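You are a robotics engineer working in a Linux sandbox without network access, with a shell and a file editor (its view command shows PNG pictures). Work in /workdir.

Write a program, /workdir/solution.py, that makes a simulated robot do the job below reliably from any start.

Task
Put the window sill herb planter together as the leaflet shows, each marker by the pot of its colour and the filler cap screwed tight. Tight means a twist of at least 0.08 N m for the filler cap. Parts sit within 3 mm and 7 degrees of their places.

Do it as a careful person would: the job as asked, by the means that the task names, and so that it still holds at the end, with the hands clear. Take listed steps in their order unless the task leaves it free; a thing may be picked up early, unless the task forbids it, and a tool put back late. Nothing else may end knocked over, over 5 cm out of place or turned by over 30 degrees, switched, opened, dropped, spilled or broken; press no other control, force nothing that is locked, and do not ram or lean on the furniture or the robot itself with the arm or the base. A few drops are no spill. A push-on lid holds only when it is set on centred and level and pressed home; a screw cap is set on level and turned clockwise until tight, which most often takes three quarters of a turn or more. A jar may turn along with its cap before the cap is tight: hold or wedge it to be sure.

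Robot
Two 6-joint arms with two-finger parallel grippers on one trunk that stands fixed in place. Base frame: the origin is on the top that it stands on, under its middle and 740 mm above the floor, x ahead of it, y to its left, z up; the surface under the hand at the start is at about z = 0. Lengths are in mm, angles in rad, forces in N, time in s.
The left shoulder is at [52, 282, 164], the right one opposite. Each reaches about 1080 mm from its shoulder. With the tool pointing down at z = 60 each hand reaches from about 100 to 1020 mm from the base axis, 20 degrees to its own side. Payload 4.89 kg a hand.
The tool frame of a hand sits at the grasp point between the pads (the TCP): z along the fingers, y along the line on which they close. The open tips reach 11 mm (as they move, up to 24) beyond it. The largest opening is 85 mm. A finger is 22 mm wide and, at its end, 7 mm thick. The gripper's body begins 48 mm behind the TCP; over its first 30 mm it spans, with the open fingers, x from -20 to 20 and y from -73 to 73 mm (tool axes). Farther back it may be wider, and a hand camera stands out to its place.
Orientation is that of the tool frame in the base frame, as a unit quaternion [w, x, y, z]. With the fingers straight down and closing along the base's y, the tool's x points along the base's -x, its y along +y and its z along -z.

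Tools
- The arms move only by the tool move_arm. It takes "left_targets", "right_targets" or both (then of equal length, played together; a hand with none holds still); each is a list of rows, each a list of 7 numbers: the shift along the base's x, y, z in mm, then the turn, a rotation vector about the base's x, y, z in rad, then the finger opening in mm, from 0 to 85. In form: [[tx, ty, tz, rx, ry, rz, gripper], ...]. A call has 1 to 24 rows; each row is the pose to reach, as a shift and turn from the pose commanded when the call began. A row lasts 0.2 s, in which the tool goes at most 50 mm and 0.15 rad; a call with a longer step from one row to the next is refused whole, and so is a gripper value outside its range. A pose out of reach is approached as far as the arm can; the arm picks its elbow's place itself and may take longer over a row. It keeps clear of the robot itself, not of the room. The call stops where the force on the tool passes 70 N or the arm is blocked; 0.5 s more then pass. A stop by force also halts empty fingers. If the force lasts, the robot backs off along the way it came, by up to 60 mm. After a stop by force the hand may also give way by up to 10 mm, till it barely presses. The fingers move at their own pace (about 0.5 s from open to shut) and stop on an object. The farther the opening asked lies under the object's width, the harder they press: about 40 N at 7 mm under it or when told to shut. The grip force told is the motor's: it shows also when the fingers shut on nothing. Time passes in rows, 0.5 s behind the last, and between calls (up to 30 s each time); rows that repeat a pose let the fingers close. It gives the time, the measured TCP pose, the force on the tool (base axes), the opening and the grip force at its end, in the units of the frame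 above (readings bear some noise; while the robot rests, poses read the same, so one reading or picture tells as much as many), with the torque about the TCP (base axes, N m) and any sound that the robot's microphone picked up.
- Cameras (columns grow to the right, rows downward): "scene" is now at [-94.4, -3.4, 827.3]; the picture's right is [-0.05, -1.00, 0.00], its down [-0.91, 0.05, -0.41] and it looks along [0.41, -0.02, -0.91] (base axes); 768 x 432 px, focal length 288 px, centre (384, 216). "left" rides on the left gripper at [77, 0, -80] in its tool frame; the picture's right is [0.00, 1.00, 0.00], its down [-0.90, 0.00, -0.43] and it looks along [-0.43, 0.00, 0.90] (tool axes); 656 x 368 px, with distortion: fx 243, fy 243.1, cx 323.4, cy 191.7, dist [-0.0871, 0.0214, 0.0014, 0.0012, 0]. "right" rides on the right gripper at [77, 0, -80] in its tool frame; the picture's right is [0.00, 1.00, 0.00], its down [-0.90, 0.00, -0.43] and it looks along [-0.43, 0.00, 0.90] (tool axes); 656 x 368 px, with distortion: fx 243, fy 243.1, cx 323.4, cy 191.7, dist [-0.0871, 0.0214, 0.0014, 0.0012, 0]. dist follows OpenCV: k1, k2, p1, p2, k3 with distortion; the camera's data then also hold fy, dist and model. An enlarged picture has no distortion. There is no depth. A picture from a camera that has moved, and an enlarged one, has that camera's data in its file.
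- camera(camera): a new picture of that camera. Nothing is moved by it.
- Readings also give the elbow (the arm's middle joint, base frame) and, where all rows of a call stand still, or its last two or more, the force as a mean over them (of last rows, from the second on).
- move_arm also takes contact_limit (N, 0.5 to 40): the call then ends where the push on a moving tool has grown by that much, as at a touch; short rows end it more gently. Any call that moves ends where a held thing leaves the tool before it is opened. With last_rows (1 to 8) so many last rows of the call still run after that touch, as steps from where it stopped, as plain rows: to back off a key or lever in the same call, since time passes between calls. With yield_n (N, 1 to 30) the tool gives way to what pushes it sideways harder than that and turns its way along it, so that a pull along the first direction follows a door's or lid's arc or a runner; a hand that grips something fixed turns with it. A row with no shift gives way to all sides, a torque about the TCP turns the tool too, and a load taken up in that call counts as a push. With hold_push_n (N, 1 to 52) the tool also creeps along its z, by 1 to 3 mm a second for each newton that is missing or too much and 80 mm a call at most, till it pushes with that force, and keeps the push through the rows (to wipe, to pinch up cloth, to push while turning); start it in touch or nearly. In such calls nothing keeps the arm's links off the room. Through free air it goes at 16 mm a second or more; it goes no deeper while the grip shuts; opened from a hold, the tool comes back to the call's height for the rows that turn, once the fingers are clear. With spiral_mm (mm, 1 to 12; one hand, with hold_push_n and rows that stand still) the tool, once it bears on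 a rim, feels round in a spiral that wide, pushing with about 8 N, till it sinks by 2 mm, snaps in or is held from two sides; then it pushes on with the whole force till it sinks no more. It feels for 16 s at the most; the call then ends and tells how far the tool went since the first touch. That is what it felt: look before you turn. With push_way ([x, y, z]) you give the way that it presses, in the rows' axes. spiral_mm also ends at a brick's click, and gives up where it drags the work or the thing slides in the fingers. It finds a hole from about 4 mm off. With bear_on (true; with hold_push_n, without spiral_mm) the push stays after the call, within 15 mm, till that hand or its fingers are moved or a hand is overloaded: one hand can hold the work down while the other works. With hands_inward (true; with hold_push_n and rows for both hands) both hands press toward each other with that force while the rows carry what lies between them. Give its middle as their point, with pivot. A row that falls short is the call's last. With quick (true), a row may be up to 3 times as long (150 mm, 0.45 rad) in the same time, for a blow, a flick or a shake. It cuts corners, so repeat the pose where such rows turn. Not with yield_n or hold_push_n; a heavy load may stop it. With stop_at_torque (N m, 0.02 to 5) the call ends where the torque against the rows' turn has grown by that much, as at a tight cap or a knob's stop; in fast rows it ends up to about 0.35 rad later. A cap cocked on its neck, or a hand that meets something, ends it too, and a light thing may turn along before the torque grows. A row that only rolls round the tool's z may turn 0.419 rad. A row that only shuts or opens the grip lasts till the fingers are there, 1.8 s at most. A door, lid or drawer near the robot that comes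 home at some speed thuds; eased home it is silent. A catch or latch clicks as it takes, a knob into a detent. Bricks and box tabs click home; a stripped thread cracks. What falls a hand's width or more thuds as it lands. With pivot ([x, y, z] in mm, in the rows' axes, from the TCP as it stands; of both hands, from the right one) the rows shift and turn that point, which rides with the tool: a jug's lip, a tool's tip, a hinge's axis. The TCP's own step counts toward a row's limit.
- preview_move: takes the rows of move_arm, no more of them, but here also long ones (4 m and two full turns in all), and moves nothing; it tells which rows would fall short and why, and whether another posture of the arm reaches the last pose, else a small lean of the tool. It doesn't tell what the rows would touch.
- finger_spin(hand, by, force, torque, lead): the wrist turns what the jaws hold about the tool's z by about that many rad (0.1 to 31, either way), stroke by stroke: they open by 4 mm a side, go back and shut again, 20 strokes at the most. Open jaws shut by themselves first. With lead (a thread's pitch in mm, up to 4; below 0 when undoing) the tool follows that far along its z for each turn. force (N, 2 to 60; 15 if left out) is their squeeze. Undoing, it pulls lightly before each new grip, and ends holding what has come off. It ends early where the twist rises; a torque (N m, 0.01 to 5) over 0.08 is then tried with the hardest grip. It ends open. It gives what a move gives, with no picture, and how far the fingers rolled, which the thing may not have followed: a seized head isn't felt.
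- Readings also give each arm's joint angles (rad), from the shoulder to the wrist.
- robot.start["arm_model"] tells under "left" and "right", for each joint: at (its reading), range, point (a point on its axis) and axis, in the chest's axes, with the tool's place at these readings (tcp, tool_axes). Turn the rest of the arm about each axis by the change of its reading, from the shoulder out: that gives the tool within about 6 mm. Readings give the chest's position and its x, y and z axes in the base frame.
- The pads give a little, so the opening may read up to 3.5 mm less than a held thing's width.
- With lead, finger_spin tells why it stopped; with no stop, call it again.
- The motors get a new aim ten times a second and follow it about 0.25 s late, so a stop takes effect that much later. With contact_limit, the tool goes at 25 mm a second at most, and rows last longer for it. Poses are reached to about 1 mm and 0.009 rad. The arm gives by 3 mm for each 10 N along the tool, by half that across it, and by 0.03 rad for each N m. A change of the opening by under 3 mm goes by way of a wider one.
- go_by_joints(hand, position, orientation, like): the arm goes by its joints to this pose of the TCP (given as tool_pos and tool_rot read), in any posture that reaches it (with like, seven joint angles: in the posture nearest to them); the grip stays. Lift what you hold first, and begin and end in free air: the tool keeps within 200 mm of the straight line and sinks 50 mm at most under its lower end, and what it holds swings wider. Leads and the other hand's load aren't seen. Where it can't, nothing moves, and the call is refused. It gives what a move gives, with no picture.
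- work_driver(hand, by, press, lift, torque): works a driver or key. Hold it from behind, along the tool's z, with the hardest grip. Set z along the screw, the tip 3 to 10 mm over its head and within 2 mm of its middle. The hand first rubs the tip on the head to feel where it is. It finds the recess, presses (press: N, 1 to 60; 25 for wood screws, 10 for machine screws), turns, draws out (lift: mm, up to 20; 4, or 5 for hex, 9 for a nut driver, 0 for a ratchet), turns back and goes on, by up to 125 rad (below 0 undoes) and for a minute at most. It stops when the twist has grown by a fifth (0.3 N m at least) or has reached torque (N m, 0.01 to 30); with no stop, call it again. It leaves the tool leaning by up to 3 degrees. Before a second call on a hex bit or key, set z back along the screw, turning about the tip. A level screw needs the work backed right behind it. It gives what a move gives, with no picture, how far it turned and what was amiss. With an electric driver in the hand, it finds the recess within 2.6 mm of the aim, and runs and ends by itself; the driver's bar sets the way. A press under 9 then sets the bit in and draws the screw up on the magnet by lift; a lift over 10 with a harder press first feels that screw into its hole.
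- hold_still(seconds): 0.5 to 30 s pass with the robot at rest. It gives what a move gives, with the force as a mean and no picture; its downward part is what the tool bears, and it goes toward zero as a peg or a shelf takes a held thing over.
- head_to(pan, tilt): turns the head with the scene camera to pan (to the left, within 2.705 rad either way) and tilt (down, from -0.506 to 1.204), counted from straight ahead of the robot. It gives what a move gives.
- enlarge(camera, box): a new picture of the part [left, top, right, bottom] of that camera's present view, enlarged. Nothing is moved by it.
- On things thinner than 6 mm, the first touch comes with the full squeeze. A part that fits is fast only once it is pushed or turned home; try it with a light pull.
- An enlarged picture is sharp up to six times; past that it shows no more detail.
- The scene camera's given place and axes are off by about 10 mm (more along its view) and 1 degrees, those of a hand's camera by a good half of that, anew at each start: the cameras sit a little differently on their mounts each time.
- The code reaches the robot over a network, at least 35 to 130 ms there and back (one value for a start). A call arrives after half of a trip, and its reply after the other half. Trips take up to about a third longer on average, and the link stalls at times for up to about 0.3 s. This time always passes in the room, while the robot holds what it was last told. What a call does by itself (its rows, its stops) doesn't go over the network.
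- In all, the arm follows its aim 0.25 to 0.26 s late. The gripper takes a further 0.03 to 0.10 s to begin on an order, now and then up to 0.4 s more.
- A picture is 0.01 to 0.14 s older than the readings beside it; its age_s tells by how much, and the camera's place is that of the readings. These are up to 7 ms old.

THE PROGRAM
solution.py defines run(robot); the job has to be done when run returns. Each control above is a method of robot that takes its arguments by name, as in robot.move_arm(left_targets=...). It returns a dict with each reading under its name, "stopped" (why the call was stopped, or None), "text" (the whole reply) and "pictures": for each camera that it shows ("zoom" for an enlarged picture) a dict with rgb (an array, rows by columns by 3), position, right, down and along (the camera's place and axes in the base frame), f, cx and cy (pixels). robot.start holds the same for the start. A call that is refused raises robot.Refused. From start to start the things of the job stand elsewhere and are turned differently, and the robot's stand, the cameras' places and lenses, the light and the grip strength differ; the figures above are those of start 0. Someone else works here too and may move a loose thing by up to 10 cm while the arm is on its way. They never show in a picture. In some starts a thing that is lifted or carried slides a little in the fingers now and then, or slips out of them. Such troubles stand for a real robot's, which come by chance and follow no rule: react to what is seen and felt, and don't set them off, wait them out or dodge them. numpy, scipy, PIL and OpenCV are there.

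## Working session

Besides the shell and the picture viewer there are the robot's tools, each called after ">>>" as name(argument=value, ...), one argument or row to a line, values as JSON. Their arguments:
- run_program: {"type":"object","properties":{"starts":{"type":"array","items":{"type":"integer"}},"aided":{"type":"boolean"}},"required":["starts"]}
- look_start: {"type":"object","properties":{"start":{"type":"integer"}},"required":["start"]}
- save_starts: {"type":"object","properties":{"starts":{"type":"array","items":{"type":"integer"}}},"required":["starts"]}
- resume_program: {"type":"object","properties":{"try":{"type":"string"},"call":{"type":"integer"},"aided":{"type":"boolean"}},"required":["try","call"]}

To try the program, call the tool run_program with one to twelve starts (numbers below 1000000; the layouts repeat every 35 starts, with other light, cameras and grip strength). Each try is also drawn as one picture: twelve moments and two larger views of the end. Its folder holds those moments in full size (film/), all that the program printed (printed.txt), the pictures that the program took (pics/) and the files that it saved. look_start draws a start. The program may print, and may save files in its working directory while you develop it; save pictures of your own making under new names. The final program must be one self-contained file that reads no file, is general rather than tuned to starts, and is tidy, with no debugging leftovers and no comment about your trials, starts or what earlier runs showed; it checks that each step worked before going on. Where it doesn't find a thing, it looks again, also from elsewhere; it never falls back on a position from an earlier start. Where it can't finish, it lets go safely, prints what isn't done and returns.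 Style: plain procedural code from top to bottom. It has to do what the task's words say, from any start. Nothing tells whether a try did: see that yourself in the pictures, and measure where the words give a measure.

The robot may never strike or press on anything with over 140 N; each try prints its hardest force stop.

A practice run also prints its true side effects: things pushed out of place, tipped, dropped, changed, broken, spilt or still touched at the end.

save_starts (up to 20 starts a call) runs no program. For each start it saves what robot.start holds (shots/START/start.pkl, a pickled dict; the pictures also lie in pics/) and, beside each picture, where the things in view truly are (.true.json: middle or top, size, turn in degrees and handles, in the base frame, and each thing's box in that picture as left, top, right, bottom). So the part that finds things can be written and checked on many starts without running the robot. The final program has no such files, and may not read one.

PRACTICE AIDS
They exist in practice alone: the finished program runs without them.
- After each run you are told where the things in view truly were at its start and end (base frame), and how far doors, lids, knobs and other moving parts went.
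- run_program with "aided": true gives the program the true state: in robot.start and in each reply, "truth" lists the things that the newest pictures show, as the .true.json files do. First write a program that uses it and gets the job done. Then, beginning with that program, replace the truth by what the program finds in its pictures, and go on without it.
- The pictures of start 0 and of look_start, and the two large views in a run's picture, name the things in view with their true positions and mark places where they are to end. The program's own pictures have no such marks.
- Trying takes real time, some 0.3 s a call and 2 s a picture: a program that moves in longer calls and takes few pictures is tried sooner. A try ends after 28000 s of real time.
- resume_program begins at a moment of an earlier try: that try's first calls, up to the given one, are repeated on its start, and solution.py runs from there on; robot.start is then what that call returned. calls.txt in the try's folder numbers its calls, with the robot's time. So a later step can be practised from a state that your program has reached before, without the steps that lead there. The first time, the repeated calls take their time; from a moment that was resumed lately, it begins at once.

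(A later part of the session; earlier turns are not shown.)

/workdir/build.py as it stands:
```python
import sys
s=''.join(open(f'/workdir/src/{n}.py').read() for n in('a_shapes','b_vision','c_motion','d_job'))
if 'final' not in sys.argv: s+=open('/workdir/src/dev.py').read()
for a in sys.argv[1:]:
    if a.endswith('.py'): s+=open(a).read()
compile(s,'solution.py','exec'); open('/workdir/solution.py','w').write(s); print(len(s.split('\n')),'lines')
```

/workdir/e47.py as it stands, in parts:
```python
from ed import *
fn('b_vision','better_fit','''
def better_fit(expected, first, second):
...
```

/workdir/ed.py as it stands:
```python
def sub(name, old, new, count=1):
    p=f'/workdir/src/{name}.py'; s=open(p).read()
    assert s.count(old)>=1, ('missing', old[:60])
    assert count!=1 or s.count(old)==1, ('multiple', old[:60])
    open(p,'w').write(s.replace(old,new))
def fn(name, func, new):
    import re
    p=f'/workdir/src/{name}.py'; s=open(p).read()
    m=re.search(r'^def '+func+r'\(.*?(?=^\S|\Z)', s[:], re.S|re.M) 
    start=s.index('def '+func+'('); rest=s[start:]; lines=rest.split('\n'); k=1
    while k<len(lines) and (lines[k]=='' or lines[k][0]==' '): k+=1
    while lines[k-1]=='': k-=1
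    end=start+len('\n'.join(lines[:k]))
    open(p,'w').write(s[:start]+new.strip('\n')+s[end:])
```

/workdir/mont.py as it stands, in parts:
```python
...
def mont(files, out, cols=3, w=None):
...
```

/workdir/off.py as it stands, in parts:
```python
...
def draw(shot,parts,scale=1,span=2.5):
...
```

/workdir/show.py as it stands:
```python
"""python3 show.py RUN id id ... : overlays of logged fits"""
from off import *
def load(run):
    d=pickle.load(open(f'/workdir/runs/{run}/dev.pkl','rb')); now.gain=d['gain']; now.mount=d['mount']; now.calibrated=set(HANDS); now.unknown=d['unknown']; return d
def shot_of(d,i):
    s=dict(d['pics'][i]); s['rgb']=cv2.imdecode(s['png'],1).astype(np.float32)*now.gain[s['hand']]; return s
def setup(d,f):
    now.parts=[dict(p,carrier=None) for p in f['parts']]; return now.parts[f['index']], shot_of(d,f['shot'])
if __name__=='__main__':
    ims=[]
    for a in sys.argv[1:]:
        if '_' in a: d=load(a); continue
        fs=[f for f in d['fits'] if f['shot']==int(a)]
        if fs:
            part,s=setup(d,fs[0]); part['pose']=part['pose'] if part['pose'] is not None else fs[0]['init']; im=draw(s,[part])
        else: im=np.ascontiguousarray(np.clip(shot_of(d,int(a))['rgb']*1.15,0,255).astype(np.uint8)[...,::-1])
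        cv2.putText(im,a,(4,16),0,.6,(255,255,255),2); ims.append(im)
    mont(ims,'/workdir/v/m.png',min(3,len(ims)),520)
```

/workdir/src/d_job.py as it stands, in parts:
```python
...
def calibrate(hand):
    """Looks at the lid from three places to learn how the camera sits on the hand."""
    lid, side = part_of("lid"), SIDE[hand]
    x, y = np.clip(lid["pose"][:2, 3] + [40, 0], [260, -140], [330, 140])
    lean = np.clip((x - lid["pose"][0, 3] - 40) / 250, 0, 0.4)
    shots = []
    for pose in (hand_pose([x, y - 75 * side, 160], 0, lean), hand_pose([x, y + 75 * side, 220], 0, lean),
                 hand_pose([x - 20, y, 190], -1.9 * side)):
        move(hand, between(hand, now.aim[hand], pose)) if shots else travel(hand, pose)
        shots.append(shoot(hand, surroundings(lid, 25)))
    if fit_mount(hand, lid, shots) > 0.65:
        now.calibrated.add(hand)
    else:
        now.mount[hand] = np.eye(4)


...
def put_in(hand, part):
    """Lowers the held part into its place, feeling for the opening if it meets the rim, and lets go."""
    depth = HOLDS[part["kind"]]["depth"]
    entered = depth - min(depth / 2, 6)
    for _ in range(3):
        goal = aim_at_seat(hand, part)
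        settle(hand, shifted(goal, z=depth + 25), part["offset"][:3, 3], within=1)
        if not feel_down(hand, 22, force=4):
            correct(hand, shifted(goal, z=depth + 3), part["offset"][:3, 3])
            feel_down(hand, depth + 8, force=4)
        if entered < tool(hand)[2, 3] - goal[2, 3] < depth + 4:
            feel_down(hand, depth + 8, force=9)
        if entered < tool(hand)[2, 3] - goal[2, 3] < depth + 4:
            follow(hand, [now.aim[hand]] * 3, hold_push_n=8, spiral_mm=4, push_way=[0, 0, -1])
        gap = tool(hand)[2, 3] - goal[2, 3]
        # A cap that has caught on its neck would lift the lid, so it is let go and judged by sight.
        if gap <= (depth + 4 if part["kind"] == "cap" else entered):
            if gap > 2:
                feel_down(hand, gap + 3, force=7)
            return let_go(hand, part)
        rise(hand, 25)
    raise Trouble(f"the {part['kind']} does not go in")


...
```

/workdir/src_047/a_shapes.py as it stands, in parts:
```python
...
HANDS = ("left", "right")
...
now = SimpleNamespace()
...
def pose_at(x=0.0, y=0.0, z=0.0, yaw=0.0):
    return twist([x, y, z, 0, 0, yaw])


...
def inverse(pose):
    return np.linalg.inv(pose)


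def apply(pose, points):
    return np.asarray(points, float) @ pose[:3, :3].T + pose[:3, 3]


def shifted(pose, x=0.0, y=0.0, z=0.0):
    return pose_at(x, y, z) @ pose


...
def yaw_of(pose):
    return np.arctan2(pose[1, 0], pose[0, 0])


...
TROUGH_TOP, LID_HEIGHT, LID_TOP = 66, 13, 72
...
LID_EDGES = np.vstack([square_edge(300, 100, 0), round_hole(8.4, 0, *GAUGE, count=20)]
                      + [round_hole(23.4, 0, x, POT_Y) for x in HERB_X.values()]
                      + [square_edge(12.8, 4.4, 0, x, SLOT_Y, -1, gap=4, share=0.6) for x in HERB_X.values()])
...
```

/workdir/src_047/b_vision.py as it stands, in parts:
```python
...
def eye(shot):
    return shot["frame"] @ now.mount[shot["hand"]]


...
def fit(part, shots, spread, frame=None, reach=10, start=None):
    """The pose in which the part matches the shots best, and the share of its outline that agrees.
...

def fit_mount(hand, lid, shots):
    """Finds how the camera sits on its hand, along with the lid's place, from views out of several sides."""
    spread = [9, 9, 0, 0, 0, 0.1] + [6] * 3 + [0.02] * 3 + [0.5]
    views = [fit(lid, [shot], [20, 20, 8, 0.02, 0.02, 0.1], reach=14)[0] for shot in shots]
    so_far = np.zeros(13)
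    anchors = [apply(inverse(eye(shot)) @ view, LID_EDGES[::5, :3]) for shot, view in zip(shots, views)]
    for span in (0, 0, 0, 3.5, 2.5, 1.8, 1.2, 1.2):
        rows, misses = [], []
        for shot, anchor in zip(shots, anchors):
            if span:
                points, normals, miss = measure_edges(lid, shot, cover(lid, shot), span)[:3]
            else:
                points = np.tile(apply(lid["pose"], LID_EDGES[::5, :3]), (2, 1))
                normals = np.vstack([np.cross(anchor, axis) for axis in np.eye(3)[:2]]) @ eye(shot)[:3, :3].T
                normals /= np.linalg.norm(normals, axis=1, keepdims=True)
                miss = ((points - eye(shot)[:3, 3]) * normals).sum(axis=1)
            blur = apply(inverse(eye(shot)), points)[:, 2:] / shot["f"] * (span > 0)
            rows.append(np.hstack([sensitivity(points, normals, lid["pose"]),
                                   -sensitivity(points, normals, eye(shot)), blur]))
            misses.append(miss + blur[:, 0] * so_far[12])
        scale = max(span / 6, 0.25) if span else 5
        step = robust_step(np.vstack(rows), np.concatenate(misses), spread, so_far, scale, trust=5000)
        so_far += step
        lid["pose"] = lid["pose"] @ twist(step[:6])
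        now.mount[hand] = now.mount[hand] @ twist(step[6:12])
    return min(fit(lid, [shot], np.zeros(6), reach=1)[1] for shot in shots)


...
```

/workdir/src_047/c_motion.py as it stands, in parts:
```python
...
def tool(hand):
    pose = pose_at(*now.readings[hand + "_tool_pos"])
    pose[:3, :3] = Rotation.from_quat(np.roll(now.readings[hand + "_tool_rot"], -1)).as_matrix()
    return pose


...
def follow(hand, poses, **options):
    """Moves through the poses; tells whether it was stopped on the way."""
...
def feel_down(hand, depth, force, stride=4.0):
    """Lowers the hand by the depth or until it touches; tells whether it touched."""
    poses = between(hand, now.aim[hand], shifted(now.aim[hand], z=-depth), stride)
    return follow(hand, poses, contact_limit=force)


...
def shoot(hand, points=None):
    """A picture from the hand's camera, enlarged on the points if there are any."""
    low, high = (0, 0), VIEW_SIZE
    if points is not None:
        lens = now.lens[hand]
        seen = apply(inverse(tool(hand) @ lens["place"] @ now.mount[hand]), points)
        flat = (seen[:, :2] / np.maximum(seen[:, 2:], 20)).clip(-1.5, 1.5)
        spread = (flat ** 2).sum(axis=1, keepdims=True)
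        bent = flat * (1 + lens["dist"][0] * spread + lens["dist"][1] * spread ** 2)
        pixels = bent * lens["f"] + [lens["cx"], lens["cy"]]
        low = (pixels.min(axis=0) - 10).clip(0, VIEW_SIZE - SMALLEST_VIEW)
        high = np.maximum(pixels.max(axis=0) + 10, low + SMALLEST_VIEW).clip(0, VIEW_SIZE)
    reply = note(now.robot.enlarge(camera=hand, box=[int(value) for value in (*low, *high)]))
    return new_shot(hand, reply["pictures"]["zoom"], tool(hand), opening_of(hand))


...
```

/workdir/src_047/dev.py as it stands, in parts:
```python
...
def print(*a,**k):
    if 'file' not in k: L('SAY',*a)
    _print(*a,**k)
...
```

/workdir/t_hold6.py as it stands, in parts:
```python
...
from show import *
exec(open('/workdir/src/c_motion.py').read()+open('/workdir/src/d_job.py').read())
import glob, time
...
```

```bash
cd /workdir && grep -H " mount " runs/0[234]*/dev.txt | awk '$5<0.8' | cut -c1-130; grep -H "spiral_mm" runs/0[34]*/dev.txt | sed -E 's/runs\/(.*)\/dev.txt:\[([0-9]+).*\} (\[.*\]) w ([0-9.]+) F.*touch: (\[[^]]*\]).*/\1 w\4 \5/' | cut -c1-60 | tr '\n' '|'
```

```text
runs/020_start16/dev.txt:[29 54s]  mount right 0.73 [-1.   0.4 -0. ] [-6.5  4.7 -0.6] lid [142.5 198.7] 101.37
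runs/020_start40/dev.txt:[22 42s]  mount left 0.11 [ 6.5 -5.2 -0.6] [ 10.7 -10.2  30.7] lid [135.9 -84.8] 95.02
runs/020_start40/dev.txt:[29 56s]  mount right 0.06 [-7.3  2.4 -4.8] [-6.  10.3  9.4] lid [139.1 -98.7] 96.08
runs/021_start16/dev.txt:[29 54s]  mount right 0.7 [-1.8  0.4 -0.2] [-7.   4.4  4.4] lid [143.4 199.1] 101.09
runs/022_start16/dev.txt:[22 40s]  mount left 0.7 [ 1. -0.  1.] [-11.8  -2.3  -4.8] lid [141.6 197.5] 101.61
runs/022_start16/dev.txt:[29 54s]  mount right 0.73 [-1.4  0.4  0.6] [-6.5  5.2  1. ] lid [143. 199.] 101.28
runs/023_start5/dev.txt:[22 41s]  mount left 0.78 [ 4.   1.9 -5.9] [-3.7  8.  -5.3] lid [126.8 -96.2] 96.37
runs/024_start50/dev.txt:[22 40s]  mount left 0.39 [-0.2  7.6 -8.4] [-10.5   1.2   1.2] lid [220.4 -35. ] 80.25
runs/024_start51/dev.txt:[29 55s]  mount right 0.74 [6.6 2.8 0.3] [-1.7  2.7 -3.5] lid [141.6 198.2] 101.41
runs/033_start5/dev.txt:[34 64s]  mount right 0.68 [  0.3  -5.1 -11. ] [-2.   2.5  6.2] lid [127.1 -95.1] 96.18
runs/038_start14/dev.txt:[30 58s]  mount left 0.16 [ -0.8 -12.1  -3.6] [ 8.2 -2.  -3. ] lid [247.9   9.7] 90.39
runs/039_start5/dev.txt:[37 69s]  mount right 0.7 [  0.   -4.4 -10.9] [-0.8  3.1  4.8] lid [127.4 -95.2] 96.29
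runs/048_start74/dev.txt:[30 57s]  mount left 0.21 [  1.5 -11.1  -7. ] [ -7.2  -2.6 -10.2] lid [219.6   7.9] 89.62
runs/048_start74/dev.txt:[37 71s]  mount right 0.22 [0.6 1.6 7.5] [-10.2   1.4  -2.1] lid [218.6   8.1] 89.42
runs/048_start74/dev.txt:[44 85s]  mount left 0.13 [ 2.9 -9.3 -7.2] [ -4.   -3.5 -11.9] lid [220.2   9.1] 89.69
runs/048_start74/dev.txt:[51 99s]  mount right 0.14 [-14.6  -2.4   5.9] [  -5.9   69.  -128.3] lid [224.1   1.1] 97.67
runs/048_start74/dev.txt:[82 151s]  mount left 0.17 [  2.  -10.5  -6.7] [-7.5 -4.1 -9.1] lid [220.    7.8] 89.54
runs/048_start74/dev.txt:[89 165s]  mount right 0.22 [-14.5  -2.9   5.4] [  -9.1   68.  -133.6] lid [224.    0.4] 97.89
runs/048_start74/dev.txt:[103 193s]  mount right 0.7 [-8.4 -7.   2.6] [-4.1  3.9  4. ] lid [229.6  -0.1] 89.17
033_start20 w44.4 [1.3, -1.8, -37.2]|033_start5 w30.4 [-4.0, -9.7, -0.1]|037_start20 w30.5 [1.0, -1.4, -0.8]|037_start3520 w34.2 [-0.2, 0.1, -16.8]|039_start4 w30.6 [0.3, 0.2, -5.6]|039_start5 w30.9 [-0.9, 0.5, -5.6]|041_start25 w34.2 [1.0, -0.2, -0.2]|047_start11 w31.0 [-7.0, -6.4, -0.3]|047_start11 w34.0 [-1.0, 0.0, -16.9]|048_start70 w34.1 [0.1, -4.4, -0.3]|048_start70 w34.0 [-8.2, 0.5, -0.1]|048_start72 w30.6 [-5.9, -7.6, -4.2]|048_start74 w30.4 [-0.5, -1.9, -3.9]|048_start74 w34.0 [0.9, -0.5, -17.7]|048_start74 w33.9 [0.2, -2.1, -17.7]|048_start76 w31.1 [-0.8, 1.5, -5.2]|048_start76 w34.0 [0.3, 0.3, -16.8]|048_start79 w34.0 [1.1, -1.8, 0.1]|
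```

```bash
cd /workdir && cat > t_cal.py <<'E'
from show import *
d=load('048_start74'); 
now.mount={h:np.eye(4) for h in HANDS}; now.calibrated=set()
lid=dict(kind='lid',pose=pose_at(231.3,-.5,LID_HEIGHT,np.radians(89.44)),carrier=None,seated=False); now.parts=[lid]
ims=[]; shots=[shot_of(d,i) for i in(43,44,45)]
for s in shots:
    p,q=fit(lid,[s],[20,20,8,.02,.02,.1],reach=14); print(s['hand'],q,p[:3,3],np.degrees(yaw_of(p)))
    ims.append(draw(s,[dict(lid,self=lid,pose=p)]))
print(fit_mount('right',lid,shots),now.mount['right'][:3,3],lid['pose'][:3,3])
for s in shots: ims.append(draw(s,[lid])); print(fit(lid,[s],np.zeros(6),reach=1)[1])
mont(ims,'v/m.png',3,520)
E
python3 t_cal.py
```

```text
right 0.9905660377358491 [234.11   7.33  18.94] 89.31568487865725
right 0.9937106918238994 [233.46   5.69  18.94] 89.30038574257014
right 0.9553571428571429 [221.56   1.57  18.68] 89.24872146936777
0.6981132075471698 [-8.41 -7.04  2.56] [229.64  -0.08  13.  ]
0.9905660377358491
0.6981132075471698
0.9497907949790795
```

View /workdir/v/m.png

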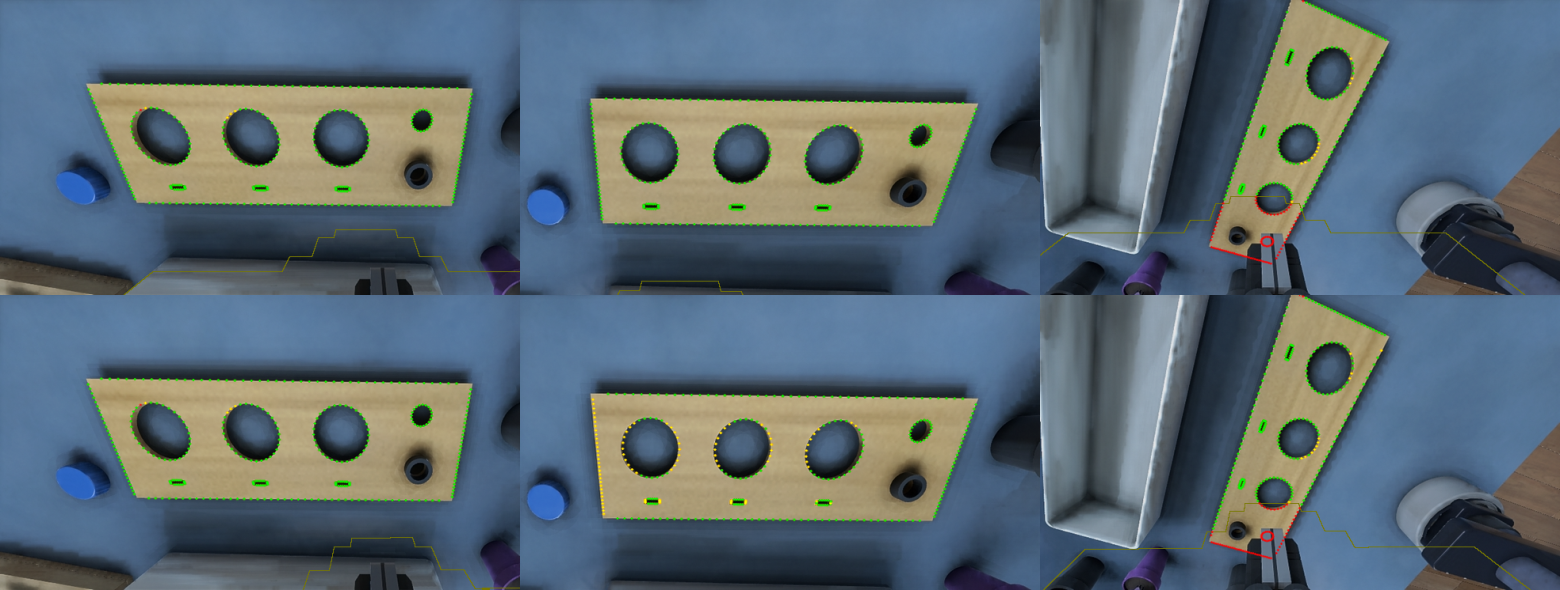

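```bash
cd /workdir && ls runs/048_start74/pics | head -8; ls runs/048_start74/pics | wc -l; cat runs/048_start74/pics/$(ls runs/048_start74/pics | grep zoom.json | sed -n 45p); echo; sed -n 1,3p runs/048_start74/calls.txt | cut -c1-200; grep -n "enlarge" runs/048_start74/calls.txt | sed -n 44,46p | cut -c1-200
```

```text
000_left.json
000_left.png
000_right.json
000_right.png
000_scene.json
000_scene.png
002_zoom.json
002_zoom.png
262
{"position": [191.6, -77.1, 297.8], "right": [0.0011, 1.0, 0.0056], "down": [0.9025, -0.0033, 0.4307], "along": [0.4307, 0.0047, -0.9025], "f": 406.5, "cx": 201.4, "cy": 336.6, "age_s": 0.101}
1 3.4 s move_arm
2 3.5 s enlarge
3 5.9 s move_arm
134:134 188.3 s enlarge
136:136 189.8 s enlarge
138:138 193.2 s enlarge
```

```bash
cd /workdir && cat > t_age.py <<'E'
import re,glob,json,numpy as np,collections
rows=[]
for p in sorted(glob.glob('runs/04[78]*/dev.txt')+glob.glob('runs/03[79]*/dev.txt')+glob.glob('runs/024*/dev.txt')):
    run=p.split('/')[1]
    js=sorted(glob.glob(f'runs/{run}/pics/*_zoom.json'),key=lambda s:int(s.split('/')[-1].split('_')[0]))
    ages=[json.load(open(j))['age_s'] for j in js]
    prev=''
    for l in open(p):
        m=re.search(r'(look [lr]|hold) (.*?) (?:OK )?\[(.*?)\].* moved \[(.*?)\] err \[(.*?)\].*# (\d+)',l)
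        if m and int(m[6])<len(ages):
            e=np.array(m[5].split(),float); mv=np.array(m[4].split(),float)
            if np.linalg.norm(e)<6: rows.append((m[1][:4],m[2],ages[int(m[6])],np.linalg.norm(e),np.linalg.norm(mv[:2]),prev,run,m[6]))
            prev=m[1][:4]
        elif 'preview' not in l: prev='other'
print(len(rows),np.percentile([r[2] for r in rows],[0,10,50,90,100]))
for name,sel in(('lid after hold',lambda r:r[1]=='lid' and r[5]=='hold'),('lid first',lambda r:r[0]=='look' and r[1]=='lid' and r[5]=='other'),('part first',lambda r:r[0]=='look' and r[1]!='lid' and r[5]=='other'),('part second',lambda r:r[0]=='look' and r[1]!='lid' and r[5]=='look')):
    print(name)
    for lo,hi in((0,.04),(.04,.07),(.07,.1),(.1,.2)):
        v=np.array([r[3] for r in rows if sel(r) and lo<=r[2]<hi])
        if len(v): print('  ',lo,hi,len(v),'mean %.2f  p90 %.2f max %.2f'%(v.mean(),np.percentile(v,90),v.max()))
E
python3 t_age.py
```

```text
1592 [0.014  0.022  0.0375 0.096  0.138 ]
lid after hold
   0 0.04 122 mean 0.82  p90 1.34 max 1.70
   0.04 0.07 63 mean 0.82  p90 1.43 max 1.89
   0.07 0.1 28 mean 1.06  p90 1.41 max 1.86
   0.1 0.2 17 mean 1.21  p90 1.89 max 3.42
lid first
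   0 0.04 184 mean 0.84  p90 1.33 max 2.06
   0.04 0.07 82 mean 0.83  p90 1.34 max 1.53
   0.07 0.1 37 mean 1.11  p90 1.54 max 1.96
   0.1 0.2 28 mean 1.33  p90 1.80 max 2.16
part first
   0 0.04 130 mean 0.89  p90 1.36 max 1.80
   0.04 0.07 55 mean 0.87  p90 1.36 max 1.63
   0.07 0.1 29 mean 0.89  p90 1.38 max 1.94
   0.1 0.2 18 mean 1.30  p90 1.98 max 3.13
part second
   0 0.04 257 mean 0.94  p90 1.49 max 2.16
   0.04 0.07 125 mean 0.94  p90 1.53 max 2.05
   0.07 0.1 50 mean 0.96  p90 1.53 max 2.21
   0.1 0.2 45 mean 1.29  p90 2.19 max 2.95
```

```bash
cd /workdir && sed -n 1,22p src/a_shapes.py && cat > e49.py <<'E'
from ed import *
sub('c_motion','''    """A picture from the hand's camera, enlarged on the points if there are any."""
    low, high''','''    """A picture from the hand's camera, enlarged on the points if there are any.

    A picture is older than the readings beside it, so the arm first gets time to come to rest."""
    time.sleep(0.3)
    low, high''')
sub('b_vision','''def fit_mount(hand, lid, shots):''','''def apparent_pose(lid, shot):
    """The pose in which the lid seems to be to a camera whose place on the hand is only roughly known."""
    starts = [shifted(lid["pose"], x, y) for x in (0, -20, 20) for y in (0, -20, 20)]
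    fits = [fit(lid, [shot], [20, 20, 8, 0.02, 0.02, 0.1], None, 14, start) for start in starts]
    return max(fits, key=lambda result: result[1])[0]


def fit_mount(hand, lid, shots):''')
sub('b_vision','''    views = [fit(lid, [shot], [20, 20, 8, 0.02, 0.02, 0.1], reach=14)[0] for shot in shots]
    so_far = np.zeros(13)
    anchors = [apply(inverse(eye(shot)) @ view, LID_EDGES[::5, :3]) for shot, view in zip(shots, views)]
''','''    so_far = np.zeros(13)
    anchors = [apply(inverse(eye(shot)) @ apparent_pose(lid, shot), LID_EDGES[::5, :3]) for shot in shots]
''')
sub('d_job','''        if entered < tool(hand)[2, 3] - goal[2, 3] < depth + 4:
            feel_down(hand, depth + 8, force=9)
        if entered < tool(hand)[2, 3] - goal[2, 3] < depth + 4:
            follow(hand, [now.aim[hand]] * 3, hold_push_n=8, spiral_mm=4, push_way=[0, 0, -1])
''','''        for search in ({}, dict(spiral_mm=4)):
            if entered < tool(hand)[2, 3] - goal[2, 3] < depth + 4:
                follow(hand, [now.aim[hand]] * 3, hold_push_n=8, push_way=[0, 0, -1], **search)
''')
E
python3 e49.py
cat > t_cal2.py <<'E'
import os; os.environ['OMP_NUM_THREADS']='1'; os.environ['OPENBLAS_NUM_THREADS']='1'
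from show import *
import glob,re
cv2.setNumThreads(1)
def job(run):
    d=load(run); log=open(f'runs/{run}/dev.txt').read().split('\n'); out=[]
    pose=None
    for l in log:
        m=re.search(r'found lid err \[(.*?)\].*dyaw (\S+) .* true \[(.*?)\]',l)
        if m:
            t=[t for p in d['pics'] for t in p['truth'] if t['name']=='planter lid'][0]
            pose=pose_at(*(np.array(m[1].split(),float)+t['centre'][:2]),LID_HEIGHT,np.radians(t['yaw']+float(m[2])))
        m=re.search(r'\[(\d+) .* mount (\w+) (\S+)',l)
        if m and pose is not None:
            ids=[p['id'] for p in d['pics'] if p['n']<=int(m[1])][-3:]
            now.mount={h:np.eye(4) for h in HANDS}; now.calibrated=set()
            lid=dict(kind='lid',pose=pose.copy(),carrier=None,seated=False); now.parts=[lid]
            t0=time.time(); q=fit_mount(m[2],lid,[shot_of(d,i) for i in ids])
            out.append((run,m[2],float(m[3]),round(q,2),np.round(lid['pose'][:2,3]-t['centre'][:2],1),round(time.time()-t0,1)))
    return out
if __name__=='__main__':
    from multiprocessing import Pool
    runs=[p.split('/')[1] for p in sorted(glob.glob('runs/0[234]*/dev.pkl')) if p.split('/')[1][:3]>='022' and ' mount ' in open(p[:-3]+'txt').read()]
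    with Pool(2) as P: R=[x for o in P.map(job,runs,1) for x in o]
    print(len(R),np.mean([r[5] for r in R]))
    for r in R:
        if min(r[2],r[3])<0.8 or abs(r[4]).max()>2: print(*r)
E
timeout 550 python3 t_cal2.py
```

```text
"""Puts the window sill herb planter together in the order of its leaflet.

Lengths are in mm, angles in rad, and poses are 4 x 4 matrices in the base frame.
Every part is a dict with its kind and its pose as last seen by a hand camera.
"""
from types import SimpleNamespace

import cv2
import numpy as np
from scipy.spatial.transform import Rotation

HANDS = ("left", "right")
HERBS = ("basil", "sage", "chives")
YAWS = np.arange(24) * np.pi / 12
now = SimpleNamespace()


class Trouble(Exception):
    """A step did not work."""


# ---------------------------------------------------------------- poses
112 0.8598214285714286
022_start16 left 0.7 0.71 [-0.4 -0.5] 0.8
022_start16 right 0.73 0.73 [1. 1.] 0.8
023_start5 left 0.78 0.78 [-1.2 -0.2] 0.8
024_start50 left 0.39 0.96 [-0.4 -0.5] 0.8
024_start51 right 0.74 0.74 [-0.4  0.2] 0.9
033_start5 right 0.68 0.68 [-0.9  0.9] 0.8
038_start14 left 0.16 0.93 [-0.5  0.5] 0.9
039_start5 right 0.7 0.7 [-0.6  0.8] 1.0
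048_start74 left 0.21 0.97 [0.  0.5] 0.8
048_start74 right 0.22 0.95 [-1.1  0.8] 0.8
048_start74 left 0.13 0.91 [-0.   0.6] 0.9
048_start74 right 0.14 0.94 [-1.7  1.3] 0.9
048_start74 left 0.17 0.98 [0.4 0.4] 0.9
048_start74 right 0.22 0.94 [-1.3  0.8] 0.8
048_start74 right 0.7 0.7 [-1.4  0.9] 0.8
```

```bash
cd /workdir && sed -i 's/^from types import SimpleNamespace/import time\nfrom types import SimpleNamespace/' src/a_shapes.py && cat > t_cal.py <<'E'
from show import *
import re
ims=[]
for run,hand in(('033_start5','right'),('022_start16','left'),('022_start16','right')):
    d=load(run); l=[l for l in open(f'runs/{run}/dev.txt') if f'mount {hand}' in l][0]; n=int(l[1:].split()[0])
    t=[t for p in d['pics'] for t in p['truth'] if t['name']=='planter lid'][0]
    now.mount={h:np.eye(4) for h in HANDS}; now.calibrated=set()
    lid=dict(kind='lid',pose=pose_at(*t['centre'][:2],LID_HEIGHT,np.radians(t['yaw'])),carrier=None,seated=False); now.parts=[lid]
    shots=[shot_of(d,p['id']) for p in d['pics'] if p['n']<=n][-3:]
    own=[fit(lid,[s],np.zeros(6),None,1,apparent_pose(lid,s))[1] for s in shots]
    fit_mount(hand,lid,shots); print(run,hand,np.round(own,2),np.round([fit(lid,[s],np.zeros(6),reach=1)[1] for s in shots],2))
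    ims+=[draw(s,[lid]) for s in shots]
mont(ims,'v/m.png',3,520)
E
python3 t_cal.py
```

```text
033_start5 right [0.92 0.95 0.86] [0.68 0.95 0.85]
022_start16 left [0.97 0.93 0.84] [0.85 0.7  0.8 ]
022_start16 right [0.75 0.93 0.95] [0.73 0.93 0.93]
```

View /workdir/v/m.png

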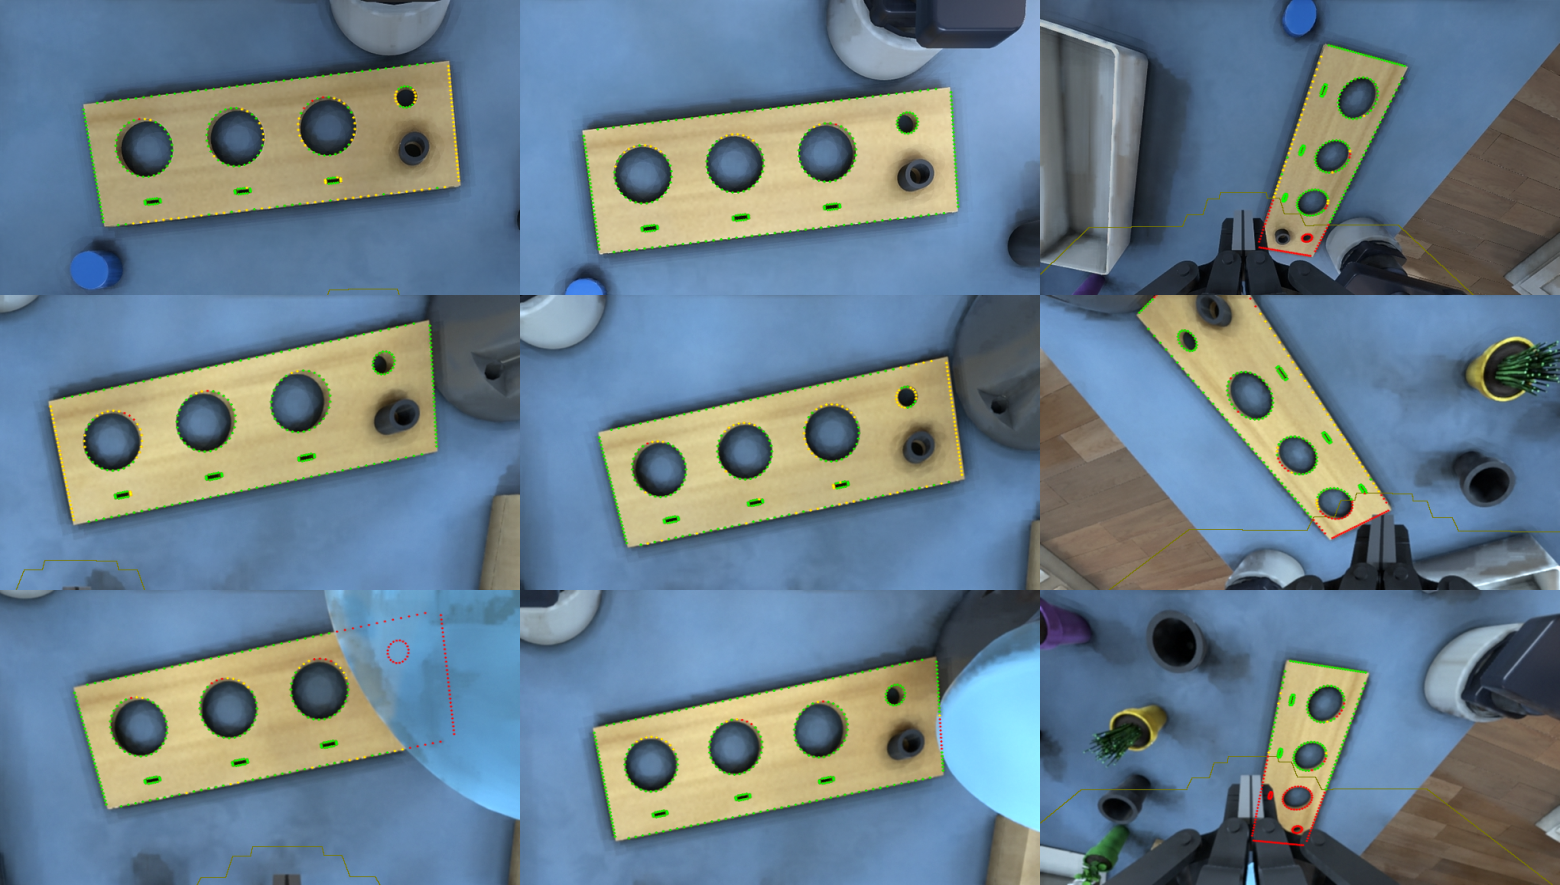

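```bash
cd /workdir && sed -i 's/if fit_mount(hand, lid, shots) > 0.65:/if fit_mount(hand, lid, shots) > 0.5:/' src/d_job.py && awk 'length>120' src/[a-d]_*.py; python3 unused.py | grep -v shadows; python3 build.py && cp -r src src_049
```

```text
unused top ['run']
1725 lines
```

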